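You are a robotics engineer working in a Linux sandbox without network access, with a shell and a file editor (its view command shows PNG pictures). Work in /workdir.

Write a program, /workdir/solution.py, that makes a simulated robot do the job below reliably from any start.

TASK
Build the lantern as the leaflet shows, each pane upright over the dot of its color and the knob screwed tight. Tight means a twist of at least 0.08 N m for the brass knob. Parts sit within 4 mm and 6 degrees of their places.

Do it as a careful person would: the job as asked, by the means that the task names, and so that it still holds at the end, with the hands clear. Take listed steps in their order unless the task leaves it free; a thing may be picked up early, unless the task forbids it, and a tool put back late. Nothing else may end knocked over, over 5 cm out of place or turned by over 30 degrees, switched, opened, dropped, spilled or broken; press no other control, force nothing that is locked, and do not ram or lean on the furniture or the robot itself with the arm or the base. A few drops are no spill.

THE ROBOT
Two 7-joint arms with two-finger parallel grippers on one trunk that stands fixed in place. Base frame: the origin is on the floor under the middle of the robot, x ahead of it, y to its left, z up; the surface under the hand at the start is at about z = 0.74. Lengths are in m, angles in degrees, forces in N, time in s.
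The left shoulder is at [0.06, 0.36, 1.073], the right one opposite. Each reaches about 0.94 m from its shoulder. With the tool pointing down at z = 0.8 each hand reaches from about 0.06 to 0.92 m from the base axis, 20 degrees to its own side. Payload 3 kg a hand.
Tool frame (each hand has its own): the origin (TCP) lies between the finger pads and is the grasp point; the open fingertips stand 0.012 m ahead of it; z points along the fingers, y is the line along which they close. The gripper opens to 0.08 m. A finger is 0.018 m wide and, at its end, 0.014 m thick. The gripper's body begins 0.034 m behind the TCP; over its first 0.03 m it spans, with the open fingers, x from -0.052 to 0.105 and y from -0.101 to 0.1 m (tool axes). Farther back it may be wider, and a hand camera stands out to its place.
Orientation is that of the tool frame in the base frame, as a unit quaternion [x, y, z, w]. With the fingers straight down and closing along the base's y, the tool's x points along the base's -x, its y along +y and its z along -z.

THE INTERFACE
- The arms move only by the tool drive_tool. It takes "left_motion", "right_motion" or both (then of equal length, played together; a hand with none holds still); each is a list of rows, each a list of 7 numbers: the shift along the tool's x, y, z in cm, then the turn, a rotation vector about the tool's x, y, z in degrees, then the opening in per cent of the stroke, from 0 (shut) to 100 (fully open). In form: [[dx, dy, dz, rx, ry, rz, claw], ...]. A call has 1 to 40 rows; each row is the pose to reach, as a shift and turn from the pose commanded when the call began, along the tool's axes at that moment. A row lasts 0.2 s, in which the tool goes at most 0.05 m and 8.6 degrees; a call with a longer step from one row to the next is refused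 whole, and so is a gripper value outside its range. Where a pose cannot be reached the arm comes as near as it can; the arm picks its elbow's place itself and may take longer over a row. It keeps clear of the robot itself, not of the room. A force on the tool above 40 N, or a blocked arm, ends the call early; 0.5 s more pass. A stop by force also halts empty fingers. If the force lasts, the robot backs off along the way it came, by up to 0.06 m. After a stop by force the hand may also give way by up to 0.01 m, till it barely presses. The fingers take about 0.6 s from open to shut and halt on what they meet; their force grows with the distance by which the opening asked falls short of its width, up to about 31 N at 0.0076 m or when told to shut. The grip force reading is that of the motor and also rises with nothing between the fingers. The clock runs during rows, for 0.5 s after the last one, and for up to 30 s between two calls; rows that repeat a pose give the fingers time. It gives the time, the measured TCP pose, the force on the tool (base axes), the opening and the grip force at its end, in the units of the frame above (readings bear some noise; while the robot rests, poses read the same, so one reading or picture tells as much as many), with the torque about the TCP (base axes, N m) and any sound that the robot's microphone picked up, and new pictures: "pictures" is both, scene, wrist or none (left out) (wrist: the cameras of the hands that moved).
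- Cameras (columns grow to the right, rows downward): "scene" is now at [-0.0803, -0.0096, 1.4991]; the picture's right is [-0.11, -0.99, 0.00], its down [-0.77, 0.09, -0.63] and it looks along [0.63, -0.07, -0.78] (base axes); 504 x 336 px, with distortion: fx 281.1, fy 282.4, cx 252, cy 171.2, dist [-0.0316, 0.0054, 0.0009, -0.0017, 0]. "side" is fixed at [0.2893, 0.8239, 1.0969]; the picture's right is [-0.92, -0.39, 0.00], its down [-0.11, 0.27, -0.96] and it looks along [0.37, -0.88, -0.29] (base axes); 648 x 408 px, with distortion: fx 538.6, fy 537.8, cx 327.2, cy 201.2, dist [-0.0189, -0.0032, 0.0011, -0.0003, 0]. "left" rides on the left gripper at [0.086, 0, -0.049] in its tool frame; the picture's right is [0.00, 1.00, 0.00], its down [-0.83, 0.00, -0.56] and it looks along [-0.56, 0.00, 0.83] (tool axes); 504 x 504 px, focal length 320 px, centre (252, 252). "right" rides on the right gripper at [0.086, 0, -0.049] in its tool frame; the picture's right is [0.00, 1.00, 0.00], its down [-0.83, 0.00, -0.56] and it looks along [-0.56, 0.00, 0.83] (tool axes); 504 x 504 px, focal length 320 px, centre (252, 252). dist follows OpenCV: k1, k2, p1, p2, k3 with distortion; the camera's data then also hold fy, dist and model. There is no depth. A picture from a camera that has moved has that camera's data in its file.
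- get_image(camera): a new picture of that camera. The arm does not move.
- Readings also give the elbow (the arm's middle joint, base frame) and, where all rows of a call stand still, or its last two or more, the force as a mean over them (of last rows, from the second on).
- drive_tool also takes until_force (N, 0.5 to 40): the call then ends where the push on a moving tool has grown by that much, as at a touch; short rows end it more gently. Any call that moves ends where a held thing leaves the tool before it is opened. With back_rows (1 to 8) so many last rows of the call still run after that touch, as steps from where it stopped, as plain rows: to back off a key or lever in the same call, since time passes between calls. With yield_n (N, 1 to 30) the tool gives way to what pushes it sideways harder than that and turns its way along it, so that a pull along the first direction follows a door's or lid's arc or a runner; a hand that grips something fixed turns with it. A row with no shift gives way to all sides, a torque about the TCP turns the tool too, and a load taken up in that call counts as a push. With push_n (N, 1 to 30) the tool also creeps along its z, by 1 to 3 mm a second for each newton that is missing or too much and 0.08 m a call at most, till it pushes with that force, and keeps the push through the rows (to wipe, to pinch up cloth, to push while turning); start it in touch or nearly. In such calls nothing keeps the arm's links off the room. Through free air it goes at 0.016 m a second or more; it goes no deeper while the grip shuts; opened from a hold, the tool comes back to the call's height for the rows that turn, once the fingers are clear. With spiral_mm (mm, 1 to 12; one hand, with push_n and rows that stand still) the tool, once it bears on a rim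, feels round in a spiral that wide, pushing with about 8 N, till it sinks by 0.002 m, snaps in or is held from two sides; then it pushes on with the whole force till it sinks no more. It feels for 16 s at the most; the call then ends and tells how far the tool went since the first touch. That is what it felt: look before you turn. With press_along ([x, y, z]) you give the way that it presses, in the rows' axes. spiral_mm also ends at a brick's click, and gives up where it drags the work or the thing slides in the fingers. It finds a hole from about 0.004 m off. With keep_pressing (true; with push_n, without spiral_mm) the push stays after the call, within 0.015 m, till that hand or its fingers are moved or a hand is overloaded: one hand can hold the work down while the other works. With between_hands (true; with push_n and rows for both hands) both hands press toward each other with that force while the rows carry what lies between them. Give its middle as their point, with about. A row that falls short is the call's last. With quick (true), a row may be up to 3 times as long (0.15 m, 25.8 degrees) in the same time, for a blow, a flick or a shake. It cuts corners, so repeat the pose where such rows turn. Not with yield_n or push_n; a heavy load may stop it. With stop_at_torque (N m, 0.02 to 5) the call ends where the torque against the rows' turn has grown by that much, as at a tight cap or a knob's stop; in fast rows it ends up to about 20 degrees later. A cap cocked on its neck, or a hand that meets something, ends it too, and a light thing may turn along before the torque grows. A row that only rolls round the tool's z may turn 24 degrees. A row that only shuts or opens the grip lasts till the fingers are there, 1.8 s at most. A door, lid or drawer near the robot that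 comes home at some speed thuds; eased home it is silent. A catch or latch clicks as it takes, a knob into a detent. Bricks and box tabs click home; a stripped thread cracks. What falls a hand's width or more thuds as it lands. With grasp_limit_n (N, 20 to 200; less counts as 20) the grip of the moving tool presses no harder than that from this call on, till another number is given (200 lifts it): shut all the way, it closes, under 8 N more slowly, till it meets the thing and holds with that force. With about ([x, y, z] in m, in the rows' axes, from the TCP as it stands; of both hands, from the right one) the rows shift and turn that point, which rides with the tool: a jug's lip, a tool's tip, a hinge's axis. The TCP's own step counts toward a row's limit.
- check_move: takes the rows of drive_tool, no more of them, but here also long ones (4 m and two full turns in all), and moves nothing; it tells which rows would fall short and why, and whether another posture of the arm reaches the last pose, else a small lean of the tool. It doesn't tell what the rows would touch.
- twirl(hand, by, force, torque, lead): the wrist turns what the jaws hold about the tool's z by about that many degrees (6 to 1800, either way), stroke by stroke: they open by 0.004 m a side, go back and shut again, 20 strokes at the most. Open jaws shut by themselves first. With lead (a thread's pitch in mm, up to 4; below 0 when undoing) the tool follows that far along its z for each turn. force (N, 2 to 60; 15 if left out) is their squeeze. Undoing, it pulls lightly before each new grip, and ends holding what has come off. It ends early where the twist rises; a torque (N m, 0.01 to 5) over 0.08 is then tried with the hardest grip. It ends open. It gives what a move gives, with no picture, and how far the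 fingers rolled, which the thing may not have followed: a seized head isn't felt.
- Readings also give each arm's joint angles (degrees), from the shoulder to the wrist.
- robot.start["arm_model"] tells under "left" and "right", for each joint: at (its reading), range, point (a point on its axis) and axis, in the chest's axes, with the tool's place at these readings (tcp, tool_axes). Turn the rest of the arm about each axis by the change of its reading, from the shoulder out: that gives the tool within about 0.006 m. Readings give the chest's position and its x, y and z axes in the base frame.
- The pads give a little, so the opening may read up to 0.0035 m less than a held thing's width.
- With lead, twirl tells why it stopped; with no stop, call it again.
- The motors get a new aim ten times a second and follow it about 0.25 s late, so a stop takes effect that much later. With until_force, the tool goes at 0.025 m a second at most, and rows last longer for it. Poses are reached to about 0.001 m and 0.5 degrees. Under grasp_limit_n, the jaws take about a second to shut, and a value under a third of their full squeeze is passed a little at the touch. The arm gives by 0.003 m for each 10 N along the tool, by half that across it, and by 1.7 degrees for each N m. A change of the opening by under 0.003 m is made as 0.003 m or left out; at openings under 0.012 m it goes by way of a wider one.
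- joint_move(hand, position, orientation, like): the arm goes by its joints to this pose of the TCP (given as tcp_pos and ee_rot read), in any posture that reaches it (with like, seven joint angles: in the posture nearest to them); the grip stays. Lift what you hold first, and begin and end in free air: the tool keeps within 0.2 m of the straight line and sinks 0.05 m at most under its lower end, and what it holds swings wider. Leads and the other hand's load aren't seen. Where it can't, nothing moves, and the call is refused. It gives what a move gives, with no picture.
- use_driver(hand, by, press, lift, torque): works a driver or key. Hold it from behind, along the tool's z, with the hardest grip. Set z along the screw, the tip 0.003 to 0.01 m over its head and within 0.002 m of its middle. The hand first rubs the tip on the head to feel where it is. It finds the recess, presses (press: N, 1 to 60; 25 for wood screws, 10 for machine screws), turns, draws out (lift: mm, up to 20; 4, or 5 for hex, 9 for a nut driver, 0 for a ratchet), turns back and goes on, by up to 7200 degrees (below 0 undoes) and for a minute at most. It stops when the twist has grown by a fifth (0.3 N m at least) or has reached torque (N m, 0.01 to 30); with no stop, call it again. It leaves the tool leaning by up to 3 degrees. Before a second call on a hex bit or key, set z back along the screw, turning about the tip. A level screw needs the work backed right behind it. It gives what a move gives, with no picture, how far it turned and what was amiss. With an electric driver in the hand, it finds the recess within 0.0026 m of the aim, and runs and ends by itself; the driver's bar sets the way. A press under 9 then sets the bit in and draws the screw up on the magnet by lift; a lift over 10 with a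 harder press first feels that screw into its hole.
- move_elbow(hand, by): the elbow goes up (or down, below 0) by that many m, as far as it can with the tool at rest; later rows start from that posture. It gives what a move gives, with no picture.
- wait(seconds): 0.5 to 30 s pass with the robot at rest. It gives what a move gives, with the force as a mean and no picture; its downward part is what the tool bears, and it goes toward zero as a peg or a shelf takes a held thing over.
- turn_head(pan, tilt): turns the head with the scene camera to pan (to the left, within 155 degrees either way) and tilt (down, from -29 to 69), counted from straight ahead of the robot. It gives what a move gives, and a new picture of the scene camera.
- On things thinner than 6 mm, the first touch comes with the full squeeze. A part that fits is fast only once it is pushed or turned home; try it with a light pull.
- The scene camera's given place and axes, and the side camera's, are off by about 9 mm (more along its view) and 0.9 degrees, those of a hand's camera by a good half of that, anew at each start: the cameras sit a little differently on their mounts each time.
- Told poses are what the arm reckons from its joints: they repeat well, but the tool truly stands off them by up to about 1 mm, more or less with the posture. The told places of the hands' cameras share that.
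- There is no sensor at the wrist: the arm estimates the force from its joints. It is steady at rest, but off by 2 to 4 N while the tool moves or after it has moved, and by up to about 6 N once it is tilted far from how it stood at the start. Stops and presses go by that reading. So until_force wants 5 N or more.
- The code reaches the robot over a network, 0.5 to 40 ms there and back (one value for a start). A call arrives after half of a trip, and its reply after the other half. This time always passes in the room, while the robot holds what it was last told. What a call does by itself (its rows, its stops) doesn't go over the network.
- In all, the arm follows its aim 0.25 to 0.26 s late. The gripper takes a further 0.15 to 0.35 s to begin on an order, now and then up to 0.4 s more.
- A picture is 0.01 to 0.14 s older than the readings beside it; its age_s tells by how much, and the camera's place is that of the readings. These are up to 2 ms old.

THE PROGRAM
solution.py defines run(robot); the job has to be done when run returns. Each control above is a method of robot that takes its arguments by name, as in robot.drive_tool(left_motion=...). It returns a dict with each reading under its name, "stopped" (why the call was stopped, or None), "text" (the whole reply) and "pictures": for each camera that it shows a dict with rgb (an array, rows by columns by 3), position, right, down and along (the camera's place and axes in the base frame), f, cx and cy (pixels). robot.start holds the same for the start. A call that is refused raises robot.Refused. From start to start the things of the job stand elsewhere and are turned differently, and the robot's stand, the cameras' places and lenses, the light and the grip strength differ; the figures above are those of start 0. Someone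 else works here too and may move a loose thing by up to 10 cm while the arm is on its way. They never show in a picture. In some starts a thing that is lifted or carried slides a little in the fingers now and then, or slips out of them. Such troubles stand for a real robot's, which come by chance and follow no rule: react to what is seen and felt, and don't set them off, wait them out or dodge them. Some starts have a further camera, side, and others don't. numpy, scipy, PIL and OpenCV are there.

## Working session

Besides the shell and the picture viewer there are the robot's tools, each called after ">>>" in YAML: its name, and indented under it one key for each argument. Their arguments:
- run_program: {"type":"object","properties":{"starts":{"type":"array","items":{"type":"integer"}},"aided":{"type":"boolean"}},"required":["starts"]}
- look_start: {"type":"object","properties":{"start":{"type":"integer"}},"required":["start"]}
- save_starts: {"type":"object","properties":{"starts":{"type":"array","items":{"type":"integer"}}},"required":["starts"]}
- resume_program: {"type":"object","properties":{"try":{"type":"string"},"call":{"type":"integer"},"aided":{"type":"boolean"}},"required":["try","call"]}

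Start 0 reads:
t: 0.0
left_tcp_pos: [0.5231, 0.199, 0.9841]
left_ee_rot: [0.0, 1.0, 0.0, 0.0]
left_contact_force: [0.0, 0.0, 0.0]
left_ft_torque: [0.0, 0.0, 0.0]
left_grip_width: 0.0801
left_gripper_force: 0.1
left_joint angles: [14.2, -3.1, 4.9, 136.1, 0.4, 46.9, 18.9]
left_elbow: [0.1211, 0.337, 1.393]
right_tcp_pos: [0.6163, -0.3034, 1.0514]
right_ee_rot: [-0.001, 1.0, 0.0, -0.001]
right_contact_force: [0.0, 0.0, 0.0]
right_ft_torque: [0.0, 0.0, 0.0]
right_grip_width: 0.0801
right_gripper_force: 0.0
right_joint angles: [5.5, 3.1, 0.3, 117.7, 0.0, 59.3, 5.7]
right_elbow: [0.1591, -0.3501, 1.3841]
chest position: [0.0001, 0.0, 1.0733]
chest axes: [[1.0, 0.0, 0.0], [0.0, 1.0, 0.0], [0.0, 0.0, 1.0]]
head pan, tilt: [-6.5, 50.9]
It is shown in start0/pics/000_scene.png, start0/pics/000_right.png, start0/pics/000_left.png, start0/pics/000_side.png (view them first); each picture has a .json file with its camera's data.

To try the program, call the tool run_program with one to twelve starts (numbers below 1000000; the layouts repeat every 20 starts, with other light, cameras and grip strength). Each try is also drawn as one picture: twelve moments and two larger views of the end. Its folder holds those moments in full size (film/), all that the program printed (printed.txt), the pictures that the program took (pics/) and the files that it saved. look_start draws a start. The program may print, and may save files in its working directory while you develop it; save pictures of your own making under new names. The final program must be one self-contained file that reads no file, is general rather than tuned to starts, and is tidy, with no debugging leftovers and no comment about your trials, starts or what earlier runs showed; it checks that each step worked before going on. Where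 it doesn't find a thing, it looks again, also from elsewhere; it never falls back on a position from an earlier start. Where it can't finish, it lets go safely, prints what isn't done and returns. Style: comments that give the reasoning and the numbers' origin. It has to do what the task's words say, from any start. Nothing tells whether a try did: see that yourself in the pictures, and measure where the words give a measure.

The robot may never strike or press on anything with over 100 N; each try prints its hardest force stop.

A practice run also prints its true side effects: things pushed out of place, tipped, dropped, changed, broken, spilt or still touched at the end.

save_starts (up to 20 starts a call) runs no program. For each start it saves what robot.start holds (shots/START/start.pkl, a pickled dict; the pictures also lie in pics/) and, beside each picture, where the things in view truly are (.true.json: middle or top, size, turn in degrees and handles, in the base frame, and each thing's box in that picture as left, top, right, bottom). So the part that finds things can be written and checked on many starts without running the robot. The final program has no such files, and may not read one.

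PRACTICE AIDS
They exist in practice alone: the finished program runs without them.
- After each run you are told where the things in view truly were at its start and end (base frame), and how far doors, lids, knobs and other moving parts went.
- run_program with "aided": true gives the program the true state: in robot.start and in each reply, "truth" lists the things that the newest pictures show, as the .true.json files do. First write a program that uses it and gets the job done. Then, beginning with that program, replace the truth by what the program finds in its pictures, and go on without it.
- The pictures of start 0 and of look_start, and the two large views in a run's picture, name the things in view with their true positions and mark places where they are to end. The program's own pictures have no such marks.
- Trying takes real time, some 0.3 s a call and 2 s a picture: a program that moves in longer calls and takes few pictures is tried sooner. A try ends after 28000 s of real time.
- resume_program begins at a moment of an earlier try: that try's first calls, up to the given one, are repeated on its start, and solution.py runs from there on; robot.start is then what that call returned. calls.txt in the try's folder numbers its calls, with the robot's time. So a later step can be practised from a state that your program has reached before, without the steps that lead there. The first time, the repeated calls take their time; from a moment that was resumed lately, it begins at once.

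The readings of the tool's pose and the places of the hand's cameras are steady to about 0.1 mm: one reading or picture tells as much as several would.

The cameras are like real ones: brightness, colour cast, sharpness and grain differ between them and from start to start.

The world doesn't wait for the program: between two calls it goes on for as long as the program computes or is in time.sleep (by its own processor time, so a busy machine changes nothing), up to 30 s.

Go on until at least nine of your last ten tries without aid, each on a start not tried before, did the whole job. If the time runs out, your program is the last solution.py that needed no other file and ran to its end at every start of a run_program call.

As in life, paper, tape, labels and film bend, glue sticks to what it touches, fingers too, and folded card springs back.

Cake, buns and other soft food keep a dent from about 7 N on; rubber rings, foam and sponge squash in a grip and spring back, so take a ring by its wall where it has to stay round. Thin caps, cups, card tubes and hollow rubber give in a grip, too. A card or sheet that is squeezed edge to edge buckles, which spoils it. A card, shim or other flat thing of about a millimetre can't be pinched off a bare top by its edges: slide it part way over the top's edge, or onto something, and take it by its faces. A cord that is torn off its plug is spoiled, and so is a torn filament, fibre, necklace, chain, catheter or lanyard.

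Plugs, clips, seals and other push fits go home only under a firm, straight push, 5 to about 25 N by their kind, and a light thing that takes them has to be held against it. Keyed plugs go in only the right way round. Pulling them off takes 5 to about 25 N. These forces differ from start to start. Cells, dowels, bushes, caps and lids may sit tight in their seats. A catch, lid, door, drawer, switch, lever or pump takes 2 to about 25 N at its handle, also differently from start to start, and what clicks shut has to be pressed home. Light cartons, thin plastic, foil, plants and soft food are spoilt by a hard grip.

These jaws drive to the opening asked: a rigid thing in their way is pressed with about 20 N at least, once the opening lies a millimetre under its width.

```bash
cd /workdir; ls -laR . | head -50; for f in start0/pics/*.json; do echo $f; cat $f; echo; done; nproc; free -g; python3 -c "import cv2, scipy, numpy; print(cv2.__version__, scipy.__version__, numpy.__version__)"; python3 --version
```

```text
.:
total 16
drwxr-xr-x  4 agent agent 4096 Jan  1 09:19 .
drwxr-xr-x 22 root  root  4096 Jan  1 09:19 ..
drwxr-xr-x  2 agent agent 4096 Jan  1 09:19 pics
drwxr-xr-x  3 agent agent 4096 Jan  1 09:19 start0

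./pics:
total 8
drwxr-xr-x 2 agent agent 4096 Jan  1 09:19 .
drwxr-xr-x 4 agent agent 4096 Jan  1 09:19 ..

./start0:
total 12
drwxr-xr-x 3 agent agent 4096 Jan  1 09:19 .
drwxr-xr-x 4 agent agent 4096 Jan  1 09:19 ..
drwxr-xr-x 2 agent agent 4096 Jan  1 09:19 pics

./start0/pics:
total 1320
drwxr-xr-x 2 agent agent   4096 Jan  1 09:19 .
drwxr-xr-x 3 agent agent   4096 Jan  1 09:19 ..
-rw-r--r-- 1 agent agent    197 Jan  1  1970 000_left.json
-rw-r--r-- 1 agent agent 364445 Jan  1  1970 000_left.png
-rw-r--r-- 1 agent agent    196 Jan  1  1970 000_right.json
-rw-r--r-- 1 agent agent 354278 Jan  1  1970 000_right.png
-rw-r--r-- 1 agent agent    280 Jan  1  1970 000_scene.json
-rw-r--r-- 1 agent agent 248837 Jan  1  1970 000_scene.png
-rw-r--r-- 1 agent agent    276 Jan  1  1970 000_side.json
-rw-r--r-- 1 agent agent 356310 Jan  1  1970 000_side.png
start0/pics/000_left.json
{"position": [0.4378, 0.1982, 1.0331], "right": [-0.0005, 1.0, -0.0006], "down": [0.8273, 0.0007, 0.5617], "along": [0.5617, -0.0002, -0.8273], "f": 320.3, "cx": 252.0, "cy": 252.0, "age_s": 0.037}
start0/pics/000_right.json
{"position": [0.5314, -0.3035, 1.1002], "right": [-0.0025, 1.0, -0.0006], "down": [0.8279, 0.0025, 0.5608], "along": [0.5608, 0.0009, -0.828], "f": 320.3, "cx": 252.0, "cy": 252.0, "age_s": 0.019}
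start0/pics/000_scene.json
{"position": [-0.0803, -0.0096, 1.4991], "right": [-0.1134, -0.9936, 0.0], "down": [-0.7707, 0.0879, -0.6312], "along": [0.6271, -0.0716, -0.7757], "f": 281.1, "cx": 252.0, "cy": 171.2, "fy": 282.4, "dist": [-0.0316, 0.0054, 0.0009, -0.0017, 0], "model": "radial", "age_s": 0.031}
start0/pics/000_side.json
{"position": [0.2893, 0.8239, 1.0969], "right": [-0.9219, -0.3873, 0.0], "down": [-0.1113, 0.265, -0.9578], "along": [0.371, -0.883, -0.2875], "f": 538.6, "cx": 327.2, "cy": 201.2, "fy": 537.8, "dist": [-0.0189, -0.0032, 0.0011, -0.0003, 0], "model": "radial", "age_s": 0.065}
2
               total        used        free      shared  buff/cache   available
Mem:               3           0           3           0           0           3
Swap:              0           0           0
4.12.0 1.16.1 2.3.5
Python 3.13.15
```

View /workdir/start0/pics/000_scene.png

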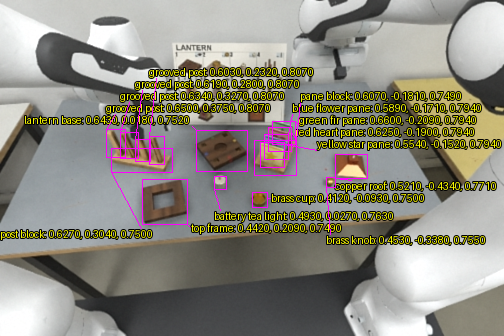

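View /workdir/start0/pics/000_right.png

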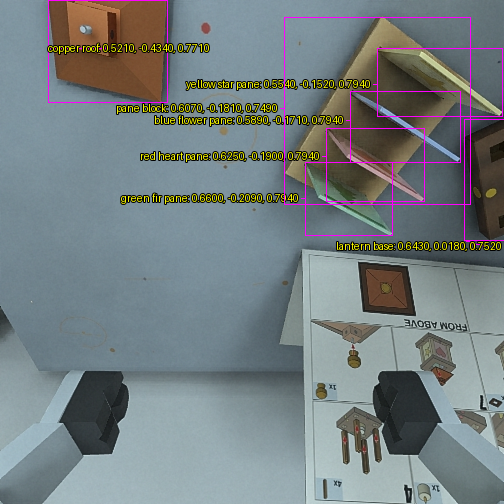

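View /workdir/start0/pics/000_left.png

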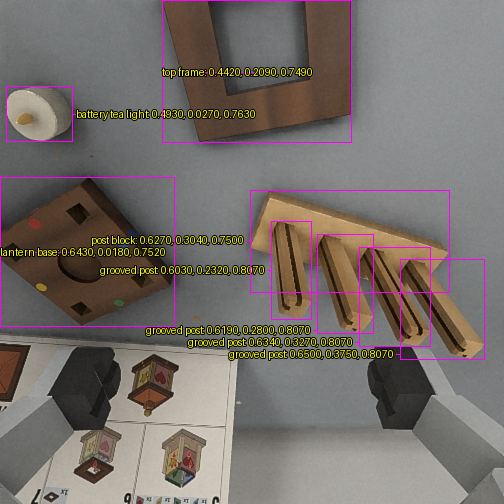

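View /workdir/start0/pics/000_side.png

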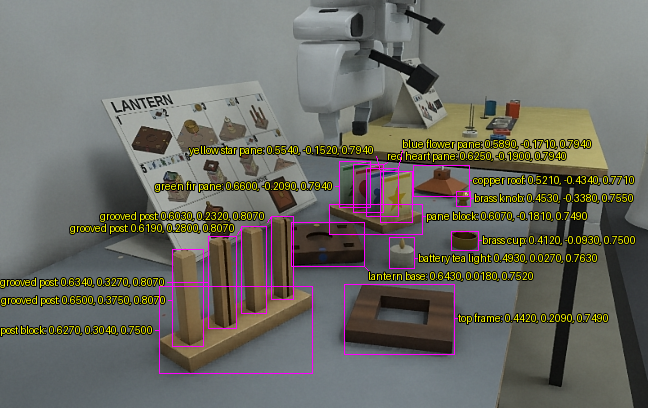

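>>> save_starts:
  starts: [0,1,2,3,4,5,6,7,8,9,10,11,12,13,14,15,16,17,18,19]

```text
shots/0: start.pkl, pics/000_scene.true.json, pics/000_right.true.json, pics/000_left.true.json, pics/000_side.true.json
shots/1: start.pkl, pics/000_scene.true.json, pics/000_right.true.json, pics/000_left.true.json, pics/000_side.true.json
shots/2: start.pkl, pics/000_scene.true.json, pics/000_right.true.json, pics/000_left.true.json, pics/000_side.true.json
shots/3: start.pkl, pics/000_scene.true.json, pics/000_right.true.json, pics/000_left.true.json, pics/000_side.true.json
shots/4: start.pkl, pics/000_scene.true.json, pics/000_right.true.json, pics/000_left.true.json, pics/000_side.true.json
shots/5: start.pkl, pics/000_scene.true.json, pics/000_right.true.json, pics/000_left.true.json, pics/000_side.true.json
shots/6: start.pkl, pics/000_scene.true.json, pics/000_right.true.json, pics/000_left.true.json, pics/000_side.true.json
shots/7: start.pkl, pics/000_scene.true.json, pics/000_right.true.json, pics/000_left.true.json, pics/000_side.true.json
shots/8: start.pkl, pics/000_scene.true.json, pics/000_right.true.json, pics/000_left.true.json, pics/000_side.true.json
shots/9: start.pkl, pics/000_scene.true.json, pics/000_right.true.json, pics/000_left.true.json, pics/000_side.true.json
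shots/10: start.pkl, pics/000_scene.true.json, pics/000_right.true.json, pics/000_left.true.json, pics/000_side.true.json
shots/11: start.pkl, pics/000_scene.true.json, pics/000_right.true.json, pics/000_left.true.json, pics/000_side.true.json
shots/12: start.pkl, pics/000_scene.true.json, pics/000_right.true.json, pics/000_left.true.json, pics/000_side.true.json
shots/13: start.pkl, pics/000_scene.true.json, pics/000_right.true.json, pics/000_left.true.json, pics/000_side.true.json
shots/14: start.pkl, pics/000_scene.true.json, pics/000_right.true.json, pics/000_left.true.json, pics/000_side.true.json
shots/15: start.pkl, pics/000_scene.true.json, pics/000_right.true.json, pics/000_left.true.json, pics/000_side.true.json
shots/16: start.pkl, pics/000_scene.true.json, pics/000_right.true.json, pics/000_left.true.json, pics/000_side.true.json
shots/17: start.pkl, pics/000_scene.true.json, pics/000_right.true.json, pics/000_left.true.json, pics/000_side.true.json
shots/18: start.pkl, pics/000_scene.true.json, pics/000_right.true.json, pics/000_left.true.json, pics/000_side.true.json
shots/19: start.pkl, pics/000_scene.true.json, pics/000_right.true.json, pics/000_left.true.json, pics/000_side.true.json
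```

```bash
cd /workdir; ls shots shots/0 shots/0/pics; cat shots/0/pics/*scene*.true.json
```

```text
shots:
0
1
10
11
12
13
14
15
16
17
18
19
2
3
4
5
6
7
8
9

shots/0:
pics
start.pkl

shots/0/pics:
000_left.json
000_left.png
000_left.true.json
000_right.json
000_right.png
000_right.true.json
000_scene.json
000_scene.png
000_scene.true.json
000_side.json
000_side.png
000_side.true.json
{"time_s": 0.0, "things": [{"name": "lantern base", "centre": [0.643, 0.018, 0.752], "size": [0.136, 0.136, 0.024], "yaw": -62.0, "tilt": 0, "foot_top_z": [0.74, 0.764], "box": [196, 130, 247, 171]}, {"name": "brass cup", "centre": [0.412, -0.093, 0.75], "size": [0.046, 0.046, 0.02], "yaw": 155.0, "tilt": 0, "foot_top_z": [0.74, 0.76], "box": [252, 192, 267, 207]}, {"name": "battery tea light", "centre": [0.493, 0.027, 0.763], "size": [0.038, 0.038, 0.046], "yaw": -83.0, "tilt": 0, "foot_top_z": [0.74, 0.786], "box": [214, 176, 226, 189]}, {"name": "grooved post", "centre": [0.65, 0.375, 0.807], "size": [0.018, 0.018, 0.125], "yaw": -108.0, "tilt": 0, "foot_top_z": [0.745, 0.87], "box": [106, 129, 125, 157]}, {"name": "grooved post", "centre": [0.634, 0.327, 0.807], "size": [0.018, 0.018, 0.125], "yaw": 162.0, "tilt": 0, "foot_top_z": [0.745, 0.87], "box": [120, 132, 138, 158]}, {"name": "grooved post", "centre": [0.619, 0.28, 0.807], "size": [0.018, 0.018, 0.125], "yaw": -108.0, "tilt": 0, "foot_top_z": [0.745, 0.87], "box": [135, 139, 150, 161]}, {"name": "grooved post", "centre": [0.603, 0.232, 0.807], "size": [0.018, 0.018, 0.125], "yaw": 162.0, "tilt": 0, "foot_top_z": [0.745, 0.87], "box": [149, 136, 164, 164]}, {"name": "red heart pane", "centre": [0.625, -0.19, 0.794], "size": [0.082, 0.003, 0.098], "yaw": -118.0, "tilt": 0, "foot_top_z": [0.745, 0.843], "box": [268, 127, 291, 151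]}, {"name": "yellow star pane", "centre": [0.554, -0.152, 0.794], "size": [0.082, 0.003, 0.098], "yaw": -118.0, "tilt": 0, "foot_top_z": [0.745, 0.843], "box": [260, 142, 284, 167]}, {"name": "green fir pane", "centre": [0.66, -0.209, 0.794], "size": [0.082, 0.003, 0.098], "yaw": -118.0, "tilt": 0, "foot_top_z": [0.745, 0.843], "box": [272, 121, 295, 144]}, {"name": "blue flower pane", "centre": [0.589, -0.171, 0.794], "size": [0.082, 0.003, 0.098], "yaw": -118.0, "tilt": 0, "foot_top_z": [0.745, 0.843], "box": [264, 134, 288, 159]}, {"name": "top frame", "centre": [0.442, 0.209, 0.749], "size": [0.128, 0.128, 0.018], "yaw": 10.0, "tilt": 0, "foot_top_z": [0.74, 0.758], "box": [142, 179, 187, 224]}, {"name": "copper roof", "centre": [0.521, -0.434, 0.771], "size": [0.1, 0.1, 0.062], "yaw": 78.0, "tilt": 0, "foot_top_z": [0.74, 0.802], "box": [335, 154, 367, 178]}, {"name": "brass knob", "centre": [0.453, -0.338, 0.755], "size": [0.026, 0.026, 0.031], "yaw": -110.0, "tilt": 0, "foot_top_z": [0.74, 0.771], "box": [326, 177, 335, 187]}, {"name": "post block", "centre": [0.627, 0.304, 0.75], "size": [0.2, 0.06, 0.02], "yaw": -108.0, "tilt": 0, "foot_top_z": [0.74, 0.76], "box": [111, 148, 172, 172]}, {"name": "pane block", "centre": [0.607, -0.181, 0.749], "size": [0.11, 0.16, 0.018], "yaw": -118.0, "tilt": 0, "foot_top_z": [0.74, 0.758], "box": [254, 140, 296, 175]}]}
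```

```bash
cd /workdir; cat > summ.py <<'E'
import json,glob,pickle,numpy as np
for s in range(20):
    T={}
    for f in glob.glob(f'shots/{s}/pics/*.true.json'):
        for t in json.load(open(f))['things']:
            T[(t['name'],tuple(t['centre']))]=t
    st=pickle.load(open(f'shots/{s}/start.pkl','rb'))
    print('==',s,list(st['pictures']),np.round(st['left_tcp_pos'],2),np.round(st['right_tcp_pos'],2), st.get('head pan, tilt'))
    for k in sorted(T):
        t=T[k]; 
        if 'post'==t['name'][-4:] or t['name'].endswith('pane'):
            print('      ',t['name'][:8],t['centre'][:2],t['yaw'],end='' )
        else: print('\n  ',t['name'],t['centre'],t['size'],t['yaw'],end='')
    print()
print(st.keys())
E
python3 summ.py | grep -v '^$' | head -70; python3 -c "
import pickle
st=pickle.load(open('/workdir/shots/0/start.pkl','rb'))
for k,v in st.items():
    if k!='pictures': print(k,repr(v))
print({k:(v if k!='rgb' else v.shape) for k,v in st['pictures']['scene'].items()})
"
```

```text
== 0 ['scene', 'right', 'left', 'side'] [0.52 0.2  0.98] [ 0.62 -0.3   1.05] [-6.5, 50.9]
   battery tea light [0.493, 0.027, 0.763] [0.038, 0.038, 0.046] -83.0       blue flo [0.589, -0.171] -118.0
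   brass cup [0.412, -0.093, 0.75] [0.046, 0.046, 0.02] 155.0
   brass knob [0.453, -0.338, 0.755] [0.026, 0.026, 0.031] -110.0
   copper roof [0.521, -0.434, 0.771] [0.1, 0.1, 0.062] 78.0       green fi [0.66, -0.209] -118.0       grooved  [0.603, 0.232] 162.0       grooved  [0.619, 0.28] -108.0       grooved  [0.634, 0.327] 162.0       grooved  [0.65, 0.375] -108.0
   lantern base [0.643, 0.018, 0.752] [0.136, 0.136, 0.024] -62.0
   pane block [0.607, -0.181, 0.749] [0.11, 0.16, 0.018] -118.0
   post block [0.627, 0.304, 0.75] [0.2, 0.06, 0.02] -108.0       red hear [0.625, -0.19] -118.0
   top frame [0.442, 0.209, 0.749] [0.128, 0.128, 0.018] 10.0       yellow s [0.554, -0.152] -118.0
== 1 ['scene', 'right', 'left', 'side'] [0.61 0.25 1.05] [ 0.46 -0.26  1.02] [-1.8, 47.1]
   battery tea light [0.456, -0.269, 0.763] [0.038, 0.038, 0.046] -160.0       blue flo [0.534, -0.143] -106.0
   brass cup [0.467, 0.077, 0.75] [0.046, 0.046, 0.02] 97.0
   brass knob [0.74, -0.222, 0.755] [0.026, 0.026, 0.031] 60.0
   copper roof [0.563, -0.415, 0.771] [0.1, 0.1, 0.062] 148.0       green fi [0.611, -0.165] -106.0       grooved  [0.686, 0.297] -81.0       grooved  [0.694, 0.248] -171.0       grooved  [0.702, 0.198] -81.0       grooved  [0.709, 0.149] -171.0
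   lantern base [0.633, 0.012, 0.752] [0.136, 0.136, 0.024] -179.0
   pane block [0.553, -0.148, 0.749] [0.11, 0.16, 0.018] -106.0
   post block [0.698, 0.223, 0.75] [0.2, 0.06, 0.02] -81.0       red hear [0.572, -0.154] -106.0
   top frame [0.544, 0.387, 0.749] [0.128, 0.128, 0.018] -64.0       yellow s [0.495, -0.132] -106.0
== 2 ['scene', 'right', 'left', 'side'] [0.57 0.21 1.05] [ 0.58 -0.29  1.  ] [-9.9, 56.0]
   battery tea light [0.3, -0.025, 0.763] [0.038, 0.038, 0.046] -176.0       blue flo [0.473, -0.295] -119.0
   brass cup [0.292, 0.056, 0.75] [0.046, 0.046, 0.02] -4.0
   brass knob [0.303, -0.168, 0.755] [0.026, 0.026, 0.031] -156.0
   copper roof [0.415, -0.541, 0.771] [0.1, 0.1, 0.062] 47.0       green fi [0.543, -0.333] -119.0       grooved  [0.515, 0.191] 179.0       grooved  [0.516, 0.241] -91.0       grooved  [0.517, 0.291] 179.0       grooved  [0.518, 0.341] -91.0
   lantern base [0.457, -0.008, 0.752] [0.136, 0.136, 0.024] 41.0
   pane block [0.491, -0.304, 0.749] [0.11, 0.16, 0.018] -119.0
   post block [0.517, 0.266, 0.75] [0.2, 0.06, 0.02] -91.0       red hear [0.508, -0.314] -119.0
   top frame [0.354, 0.339, 0.749] [0.128, 0.128, 0.018] -136.0       yellow s [0.438, -0.275] -119.0
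== 3 ['scene', 'right', 'left', 'side'] [0.55 0.27 1.04] [ 0.58 -0.17  1.02] [6.9, 48.0]
   battery tea light [0.419, 0.114, 0.763] [0.038, 0.038, 0.046] -11.0       blue flo [0.608, -0.11] -101.0
   brass cup [0.432, 0.263, 0.75] [0.046, 0.046, 0.02] -53.0
   brass knob [0.478, -0.377, 0.755] [0.026, 0.026, 0.031] -165.0
   copper roof [0.651, -0.338, 0.771] [0.1, 0.1, 0.062] 60.0       green fi [0.687, -0.125] -101.0       grooved  [0.623, 0.426] -63.0       grooved  [0.646, 0.381] -153.0       grooved  [0.669, 0.337] -63.0       grooved  [0.692, 0.292] -153.0
   lantern base [0.563, 0.065, 0.752] [0.136, 0.136, 0.024] -27.0
   pane block [0.628, -0.114, 0.749] [0.11, 0.16, 0.018] -101.0
   post block [0.658, 0.359, 0.75] [0.2, 0.06, 0.02] -63.0       red hear [0.647, -0.117] -101.0
   top frame [0.469, 0.448, 0.749] [0.128, 0.128, 0.018] -15.0       yellow s [0.569, -0.103] -101.0
== 4 ['scene', 'right', 'left', 'side'] [0.54 0.19 1.04] [ 0.5  -0.18  1.  ] [6.3, 53.7]
   battery tea light [0.3, 0.026, 0.763] [0.038, 0.038, 0.046] 100.0       blue flo [0.557, -0.249] -91.0
   brass cup [0.296, -0.043, 0.75] [0.046, 0.046, 0.02] -25.0
   brass knob [0.358, 0.078, 0.755] [0.026, 0.026, 0.031] 179.0
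   copper roof [0.384, -0.272, 0.771] [0.1, 0.1, 0.062] 44.0       green fi [0.637, -0.251] -91.0       grooved  [0.561, 0.326] -88.0       grooved  [0.563, 0.276] -178.0       grooved  [0.565, 0.226] -88.0       grooved  [0.567, 0.176] -178.0
   lantern base [0.51, -0.012, 0.752] [0.136, 0.136, 0.024] 136.0
   pane block [0.577, -0.25, 0.749] [0.11, 0.16, 0.018] -91.0
   post block [0.564, 0.251, 0.75] [0.2, 0.06, 0.02] -88.0       red hear [0.597, -0.25] -91.0
   top frame [0.405, 0.36, 0.749] [0.128, 0.128, 0.018] -105.0       yellow s [0.517, -0.248] -91.0
== 5 ['scene', 'right', 'left', 'side'] [0.55 0.21 1.02] [ 0.62 -0.28  1.08] [0.0, 48.2]
   battery tea light [0.46, -0.028, 0.763] [0.038, 0.038, 0.046] 149.0       blue flo [0.643, -0.337] -63.0
   brass cup [0.641, 0.059, 0.75] [0.046, 0.046, 0.02] 152.0
   brass knob [0.478, -0.454, 0.755] [0.026, 0.026, 0.031] 173.0
   copper roof [0.457, -0.289, 0.771] [0.1, 0.1, 0.062] -57.0       green fi [0.714, -0.301] -63.0       grooved  [0.701, 0.186] 177.0       grooved  [0.704, 0.236] -93.0       grooved  [0.707, 0.285] 177.0       grooved  [0.709, 0.335] -93.0
   lantern base [0.655, -0.131, 0.752] [0.136, 0.136, 0.024] -72.0
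   pane block [0.66, -0.328, 0.749] [0.11, 0.16, 0.018] -63.0
   post block [0.705, 0.261, 0.75] [0.2, 0.06, 0.02] -93.0       red hear [0.678, -0.319] -63.0
   top frame [0.44, 0.286, 0.749] [0.128, 0.128, 0.018] -102.0       yellow s [0.607, -0.355] -63.0
== 6 ['scene', 'right', 'left', 'side'] [0.55 0.26 1.01] [ 0.57 -0.2   1.04] [2.3, 51.9]
   battery tea light [0.398, -0.05, 0.763] [0.038, 0.038, 0.046] 51.0       blue flo [0.585, -0.276] -101.0
   brass cup [0.401, 0.098, 0.75] [0.046, 0.046, 0.02] -25.0
   brass knob [0.59, -0.142, 0.755] [0.026, 0.026, 0.031] -135.0
   copper roof [0.407, -0.239, 0.771] [0.1, 0.1, 0.062] -97.0       green fi [0.663, -0.291] -101.0       grooved  [0.608, 0.215] 178.0       grooved  [0.61, 0.265] -92.0       grooved  [0.612, 0.315] 178.0       grooved  [0.614, 0.365] -92.0
   lantern base [0.545, 0.019, 0.752] [0.136, 0.136, 0.024] -68.0
   pane block [0.604, -0.28, 0.749] [0.11, 0.16, 0.018] -101.0
   post block [0.611, 0.29, 0.75] [0.2, 0.06, 0.02] -92.0       red hear [0.624, -0.284] -101.0
   top frame [0.458, 0.244, 0.749] [0.128, 0.128, 0.018] 49.0       yellow s [0.545, -0.268] -101.0
== 7 ['scene', 'right', 'left', 'side'] [0.6  0.12 0.99] [ 0.49 -0.34  1.  ] [-9.6, 48.2]
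   battery tea light [0.434, -0.19, 0.763] [0.038, 0.038, 0.046] -9.0       blue flo [0.672, -0.382] -87.0
   brass cup [0.462, -0.082, 0.75] [0.046, 0.046, 0.02] -144.0
   brass knob [0.428, -0.367, 0.755] [0.026, 0.026, 0.031] 11.0
   copper roof [0.477, -0.534, 0.771] [0.1, 0.1, 0.062] -35.0       green fi [0.752, -0.378] -87.0       grooved  [0.702, 0.06] 155.0       grooved  [0.723, 0.106] -115.0       grooved  [0.744, 0.151] 155.0       grooved  [0.764, 0.196] -115.0
   lantern base [0.667, -0.109, 0.752] [0.136, 0.136, 0.024] -5.0
   pane block [0.692, -0.381, 0.749] [0.11, 0.16, 0.018] -87.0
stopped None
text 't: 0.0\nleft_tcp_pos: [0.5231, 0.199, 0.9841]\nleft_ee_rot: [0.0, 1.0, 0.0, 0.0]\nleft_contact_force: [0.0, 0.0, 0.0]\nleft_ft_torque: [0.0, 0.0, 0.0]\nleft_grip_width: 0.0801\nleft_gripper_force: 0.1\nleft_joint angles: [14.2, -3.1, 4.9, 136.1, 0.4, 46.9, 18.9]\nleft_elbow: [0.1211, 0.337, 1.393]\nright_tcp_pos: [0.6163, -0.3034, 1.0514]\nright_ee_rot: [-0.001, 1.0, 0.0, -0.001]\nright_contact_force: [0.0, 0.0, 0.0]\nright_ft_torque: [0.0, 0.0, 0.0]\nright_grip_width: 0.0801\nright_gripper_force: 0.0\nright_joint angles: [5.5, 3.1, 0.3, 117.7, 0.0, 59.3, 5.7]\nright_elbow: [0.1591, -0.3501, 1.3841]\nchest position: [0.0001, 0.0, 1.0733]\nchest axes: [[1.0, 0.0, 0.0], [0.0, 1.0, 0.0], [0.0, 0.0, 1.0]]\nhead pan, tilt: [-6.5, 50.9]'
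t 0.0
left_tcp_pos [0.5231, 0.199, 0.9841]
left_ee_rot [0.0, 1.0, 0.0, 0.0]
left_contact_force [0.0, 0.0, 0.0]
left_ft_torque [0.0, 0.0, 0.0]
left_grip_width 0.0801
left_gripper_force 0.1
left_joint angles [14.2, -3.1, 4.9, 136.1, 0.4, 46.9, 18.9]
left_elbow [0.1211, 0.337, 1.393]
right_tcp_pos [0.6163, -0.3034, 1.0514]
right_ee_rot [-0.001, 1.0, 0.0, -0.001]
right_contact_force [0.0, 0.0, 0.0]
right_ft_torque [0.0, 0.0, 0.0]
right_grip_width 0.0801
right_gripper_force 0.0
right_joint angles [5.5, 3.1, 0.3, 117.7, 0.0, 59.3, 5.7]
right_elbow [0.1591, -0.3501, 1.3841]
chest position [0.0001, 0.0, 1.0733]
chest axes [[1.0, 0.0, 0.0], [0.0, 1.0, 0.0], [0.0, 0.0, 1.0]]
head pan, tilt [-6.5, 50.9]
arm_model {'left': {'at': [14.25, -3.08, 4.91, 136.13, 0.36, 46.94, 18.89], 'range': [[-164.0, 164.0], [-99.0, 99.0], [-164.0, 164.0], [6.0, 174.0], [-164.0, 164.0], [-33.0, 179.0], [-209.0, 119.0]], 'point': [[0.06, 0.36, 0.0], [0.06, 0.36, 0.0], [0.0436, 0.3642, 0.3155], [0.1214, 0.3371, 0.32], [0.4399, 0.2275, 0.118], [0.4399, 0.2275, 0.118], [0.5232, 0.199, 0.011]], 'axis': [[0.0, 0.0, -1.0], [0.2461, 0.9692, 0.0], [0.052, -0.0132, -0.9986], [0.328, 0.9447, 0.0046], [-0.6912, 0.2366, 0.6828], [0.3239, 0.9461, 0.0], [0.0002, 0.0, 1.0]], 'slides': [False, False, False, False, False, False, False], 'tcp': [0.5231, 0.199, -0.089], 'tool_axes': [[-1.0, 0.0002, 0.0002], [0.0002, 1.0, 0.0], [-0.0002, 0.0, -1.0]]}, 'right': {'at': [5.5, 3.1, 0.31, 117.68, -0.02, 59.28, 5.73], 'range': [[-164.0, 164.0], [-99.0, 99.0], [-164.0, 164.0], [6.0, 174.0], [-164.0, 164.0], [-33.0, 179.0], [-209.0, 119.0]], 'point': [[0.06, -0.36, 0.0], [0.06, -0.36, 0.0], [0.077, -0.3584, 0.3155], [0.159, -0.35, 0.3111], [0.5292, -0.3123, 0.1855], [0.5292, -0.3123, 0.1855], [0.6166, -0.3034, 0.0784]], 'axis': [[0.0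, 0.0, 1.0], [-0.0959, 0.9954, 0.0], [0.0538, 0.0052, 0.9985], [-0.1012, 0.9949, 0.0003], [0.8548, 0.0871, -0.5117], [-0.1014, 0.9948, 0.0], [-0.001, -0.0001, -1.0]], 'slides': [False, False, False, False, False, False, False], 'tcp': [0.6165, -0.3034, -0.0216], 'tool_axes': [[-1.0, -0.0016, 0.001], [-0.0016, 1.0, -0.0001], [-0.001, -0.0001, -1.0]]}}
{'position': array([-0.0803, -0.0096,  1.4991]), 'right': array([-0.1134, -0.9936,  0.    ]), 'down': array([-0.7707,  0.0879, -0.6312]), 'along': array([ 0.6271, -0.0716, -0.7757]), 'f': 281.1, 'cx': 252.0, 'cy': 171.2, 'fy': 282.4, 'dist': array([-0.0316,  0.0054,  0.0009, -0.0017,  0.    ]), 'model': 'radial', 'age_s': 0.031, 'rgb': (336, 504, 3)}
```

```bash
cd /workdir; python3 -c "
import cv2,numpy as np
ims=[cv2.imread(f'shots/{s}/pics/000_scene.png') for s in range(20)]
print([i.shape for i in ims])
ims=[cv2.resize(i,(504,336)) for i in ims]
cv2.imwrite('/tmp/a.png',np.vstack([np.hstack(ims[r*3:r*3+3]) for r in range(3)]))
cv2.imwrite('/tmp/b.png',np.vstack([np.hstack(ims[9+r*3:9+r*3+3]) for r in range(3)]))
"
```

```text
[(336, 504, 3), (336, 504, 3), (336, 504, 3), (336, 504, 3), (336, 504, 3), (336, 504, 3), (336, 504, 3), (336, 504, 3), (336, 504, 3), (336, 504, 3), (336, 504, 3), (336, 504, 3), (336, 504, 3), (336, 504, 3), (336, 504, 3), (336, 504, 3), (336, 504, 3), (336, 504, 3), (336, 504, 3), (336, 504, 3)]
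```

View /tmp/a.png

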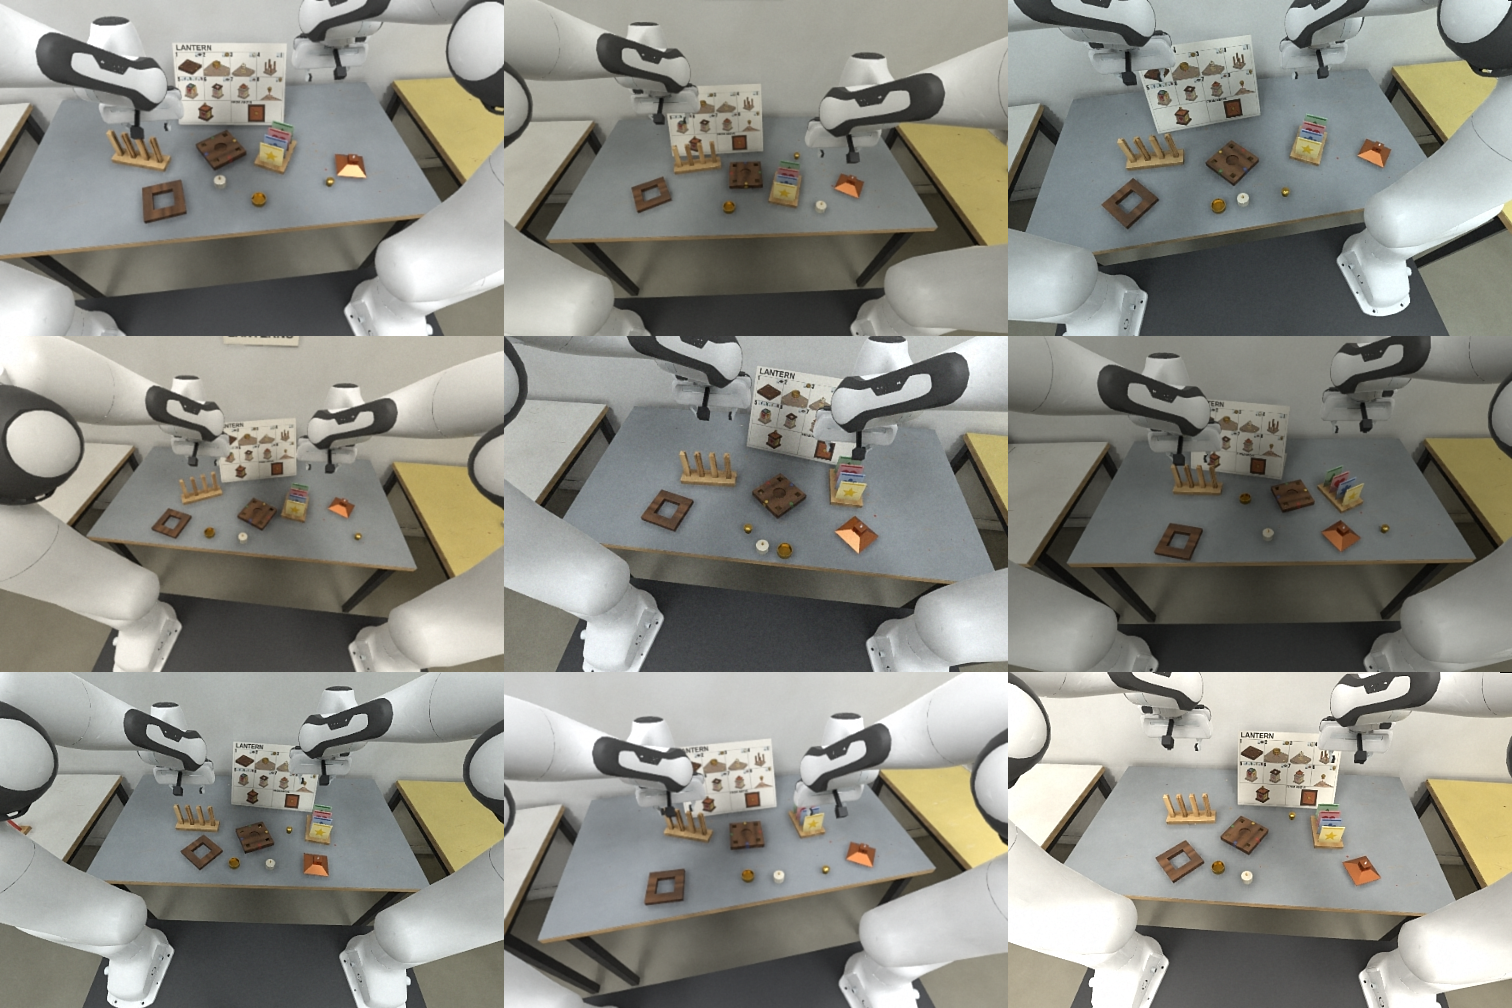

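```bash
cd /workdir; cat > summ.py <<'E'
import json,glob,pickle,numpy as np
names=['lantern base','post block','pane block','top frame','copper roof','brass cup','battery tea light','brass knob']
print(names)
for s in range(20):
    T={}
    for f in glob.glob(f'shots/{s}/pics/*.true.json'):
        for t in json.load(open(f))['things']:
            T[t['name']]=t
    st=pickle.load(open(f'shots/{s}/start.pkl','rb'))
    print(s,len(st['pictures']),' | '.join('%.2f %.2f %d'%(*T[n]['centre'][:2],T[n]['yaw']) if i<5 else '%.2f %.2f'%tuple(T[n]['centre'][:2]) for i,n in enumerate(names)), T['lantern base']['foot_top_z'][0], round(st['pictures']['scene']['f']), st['pictures']['left']['f'])
    if set(T)-set(names)-{'grooved post','red heart pane','yellow star pane','green fir pane','blue flower pane'}: print(set(T))
    sz={n:tuple(T[n]['size']) for n in T}
    if s==0: sz0=sz
    elif sz!=sz0: print({k:v for k,v in sz.items() if sz0.get(k)!=v})
E
python3 summ.py
```

```text
['lantern base', 'post block', 'pane block', 'top frame', 'copper roof', 'brass cup', 'battery tea light', 'brass knob']
0 4 0.64 0.02 -62 | 0.63 0.30 -108 | 0.61 -0.18 -118 | 0.44 0.21 10 | 0.52 -0.43 78 | 0.41 -0.09 | 0.49 0.03 | 0.45 -0.34 0.74 281 320.3
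1 4 0.63 0.01 -179 | 0.70 0.22 -81 | 0.55 -0.15 -106 | 0.54 0.39 -64 | 0.56 -0.41 148 | 0.47 0.08 | 0.46 -0.27 | 0.74 -0.22 0.74 242 320.3
2 4 0.46 -0.01 41 | 0.52 0.27 -91 | 0.49 -0.30 -119 | 0.35 0.34 -136 | 0.41 -0.54 47 | 0.29 0.06 | 0.30 -0.03 | 0.30 -0.17 0.74 250 320.3
3 4 0.56 0.07 -27 | 0.66 0.36 -63 | 0.63 -0.11 -101 | 0.47 0.45 -15 | 0.65 -0.34 60 | 0.43 0.26 | 0.42 0.11 | 0.48 -0.38 0.74 212 320.3
4 4 0.51 -0.01 136 | 0.56 0.25 -88 | 0.58 -0.25 -91 | 0.41 0.36 -105 | 0.38 -0.27 44 | 0.30 -0.04 | 0.30 0.03 | 0.36 0.08 0.74 269 320.3
5 4 0.66 -0.13 -72 | 0.70 0.26 -93 | 0.66 -0.33 -63 | 0.44 0.29 -102 | 0.46 -0.29 -57 | 0.64 0.06 | 0.46 -0.03 | 0.48 -0.45 0.74 254 320.3
6 4 0.55 0.02 -68 | 0.61 0.29 -92 | 0.60 -0.28 -101 | 0.46 0.24 49 | 0.41 -0.24 -97 | 0.40 0.10 | 0.40 -0.05 | 0.59 -0.14 0.74 216 320.3
7 4 0.67 -0.11 -5 | 0.73 0.13 -115 | 0.69 -0.38 -87 | 0.48 0.21 -93 | 0.48 -0.53 -35 | 0.46 -0.08 | 0.43 -0.19 | 0.43 -0.37 0.74 255 320.3
8 4 0.54 0.10 -30 | 0.62 0.33 -84 | 0.58 -0.23 -88 | 0.41 0.33 -45 | 0.41 -0.33 21 | 0.38 0.18 | 0.35 0.07 | 0.65 -0.09 0.74 245 320.3
9 4 0.54 0.14 -3 | 0.65 0.40 -81 | 0.58 -0.14 -76 | 0.37 0.34 99 | 0.34 -0.24 -22 | 0.50 0.38 | 0.37 0.06 | 0.45 0.02 0.74 279 320.3
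10 4 0.68 -0.02 -91 | 0.70 0.17 -89 | 0.64 -0.26 -125 | 0.53 0.20 -96 | 0.66 -0.50 45 | 0.48 0.01 | 0.54 -0.10 | 0.43 -0.28 0.74 204 320.3Traceback (most recent call last):
  File "/workdir/summ.py", line 10, in <module>
    print(s,len(st['pictures']),' | '.join('%.2f %.2f %d'%(*T[n]['centre'][:2],T[n]['yaw']) if i<5 else '%.2f %.2f'%tuple(T[n]['centre'][:2]) for i,n in enumerate(names)), T['lantern base']['foot_top_z'][0], round(st['pictures']['scene']['f']), st['pictures']['left']['f'])
                                ~~~~~~~~~~^^^^^^^^^^^^^^^^^^^^^^^^^^^^^^^^^^^^^^^^^^^^^^^^^^^^^^^^^^^^^^^^^^^^^^^^^^^^^^^^^^^^^^^^^^^^^^^^^^^^^^^^^^^^^^^^^^^^^^^^^^^^^^^^
  File "/workdir/summ.py", line 10, in <genexpr>
    print(s,len(st['pictures']),' | '.join('%.2f %.2f %d'%(*T[n]['centre'][:2],T[n]['yaw']) if i<5 else '%.2f %.2f'%tuple(T[n]['centre'][:2]) for i,n in enumerate(names)), T['lantern base']['foot_top_z'][0], round(st['pictures']['scene']['f']), st['pictures']['left']['f'])
                                                            ~^^^
KeyError: 'post block'
```

```bash
cd /workdir; sed -i "s/for i,n in enumerate(names))/for i,n in enumerate(names) if n in T)/" summ.py; python3 summ.py | tail -12; python3 -c "
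import json,glob
for f in glob.glob('shots/11/pics/*.true.json'): print(f,[t['name'] for t in json.load(open(f))['things']])"
```

```text
9 4 0.54 0.14 -3 | 0.65 0.40 -81 | 0.58 -0.14 -76 | 0.37 0.34 99 | 0.34 -0.24 -22 | 0.50 0.38 | 0.37 0.06 | 0.45 0.02 0.74 279 320.3
10 4 0.68 -0.02 -91 | 0.70 0.17 -89 | 0.64 -0.26 -125 | 0.53 0.20 -96 | 0.66 -0.50 45 | 0.48 0.01 | 0.54 -0.10 | 0.43 -0.28 0.74 204 320.3
11 4 0.54 -0.12 140 | 0.66 -0.36 -96 | 0.49 0.21 154 | 0.48 -0.46 -110 | 0.55 0.02 | 0.71 -0.16 | 0.40 -0.08 0.74 251 320.3
{}
12 4 0.44 0.01 156 | 0.66 0.17 -80 | 0.52 -0.17 -103 | 0.43 0.39 -164 | 0.44 -0.45 -9 | 0.45 0.16 | 0.69 -0.11 | 0.65 -0.04 0.74 243 320.3
13 4 0.69 -0.02 1 | 0.71 0.29 -120 | 0.69 -0.22 -88 | 0.52 0.31 131 | 0.60 -0.41 125 | 0.70 0.11 | 0.47 -0.45 | 0.53 -0.03 0.74 246 320.3
14 4 0.61 -0.00 -56 | 0.55 0.27 -76 | 0.50 -0.27 -69 | 0.40 0.18 -88 | 0.58 -0.47 -19 | 0.70 0.22 | 0.43 -0.11 | 0.39 0.02 0.74 238 320.3
15 4 0.60 -0.07 63 | 0.64 0.20 -116 | 0.58 -0.35 -87 | 0.43 0.19 155 | 0.42 -0.33 -95 | 0.40 -0.12 | 0.42 -0.52 | 0.46 -0.04 0.74 277 320.3
16 4 0.49 0.04 20 | 0.63 0.26 -64 | 0.59 -0.20 -113 | 0.47 0.35 -88 | 0.47 -0.42 -142 | 0.42 -0.11 | 0.34 -0.17 | 0.43 -0.18 0.74 222 320.3
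17 4 0.65 0.06 -104 | 0.68 0.30 -77 | 0.53 -0.17 -121 | 0.50 0.33 106 | 0.69 -0.35 68 | 0.47 0.12 | 0.41 0.20 | 0.51 -0.04 0.74 210 320.3
18 4 0.70 -0.01 86 | 0.72 0.18 -105 | 0.66 -0.19 -95 | 0.55 0.23 25 | 0.57 -0.52 20 | 0.46 0.01 | 0.64 -0.41 | 0.53 -0.36 0.74 213 320.3
19 4 0.58 0.09 -55 | 0.73 0.34 -100 | 0.68 -0.19 -101 | 0.48 0.47 -26 | 0.47 -0.26 140 | 0.46 0.29 | 0.67 -0.32 | 0.57 -0.08 0.74 206 320.3
shots/11/pics/000_side.true.json ['lantern base', 'brass cup', 'battery tea light', 'grooved post', 'grooved post', 'grooved post', 'grooved post', 'red heart pane', 'yellow star pane', 'green fir pane', 'blue flower pane', 'top frame', 'copper roof', 'brass knob', 'pane block']
shots/11/pics/000_scene.true.json ['lantern base', 'brass cup', 'battery tea light', 'grooved post', 'grooved post', 'grooved post', 'grooved post', 'red heart pane', 'yellow star pane', 'green fir pane', 'blue flower pane', 'top frame', 'copper roof', 'brass knob', 'pane block']
shots/11/pics/000_right.true.json ['lantern base', 'brass cup', 'battery tea light', 'grooved post', 'grooved post', 'grooved post', 'grooved post', 'red heart pane', 'yellow star pane', 'green fir pane', 'blue flower pane', 'top frame', 'copper roof', 'brass knob', 'pane block']
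shots/11/pics/000_left.true.json ['lantern base', 'brass cup', 'battery tea light', 'grooved post', 'grooved post', 'grooved post', 'grooved post', 'red heart pane', 'yellow star pane', 'green fir pane', 'blue flower pane', 'top frame', 'copper roof', 'brass knob', 'pane block']
```

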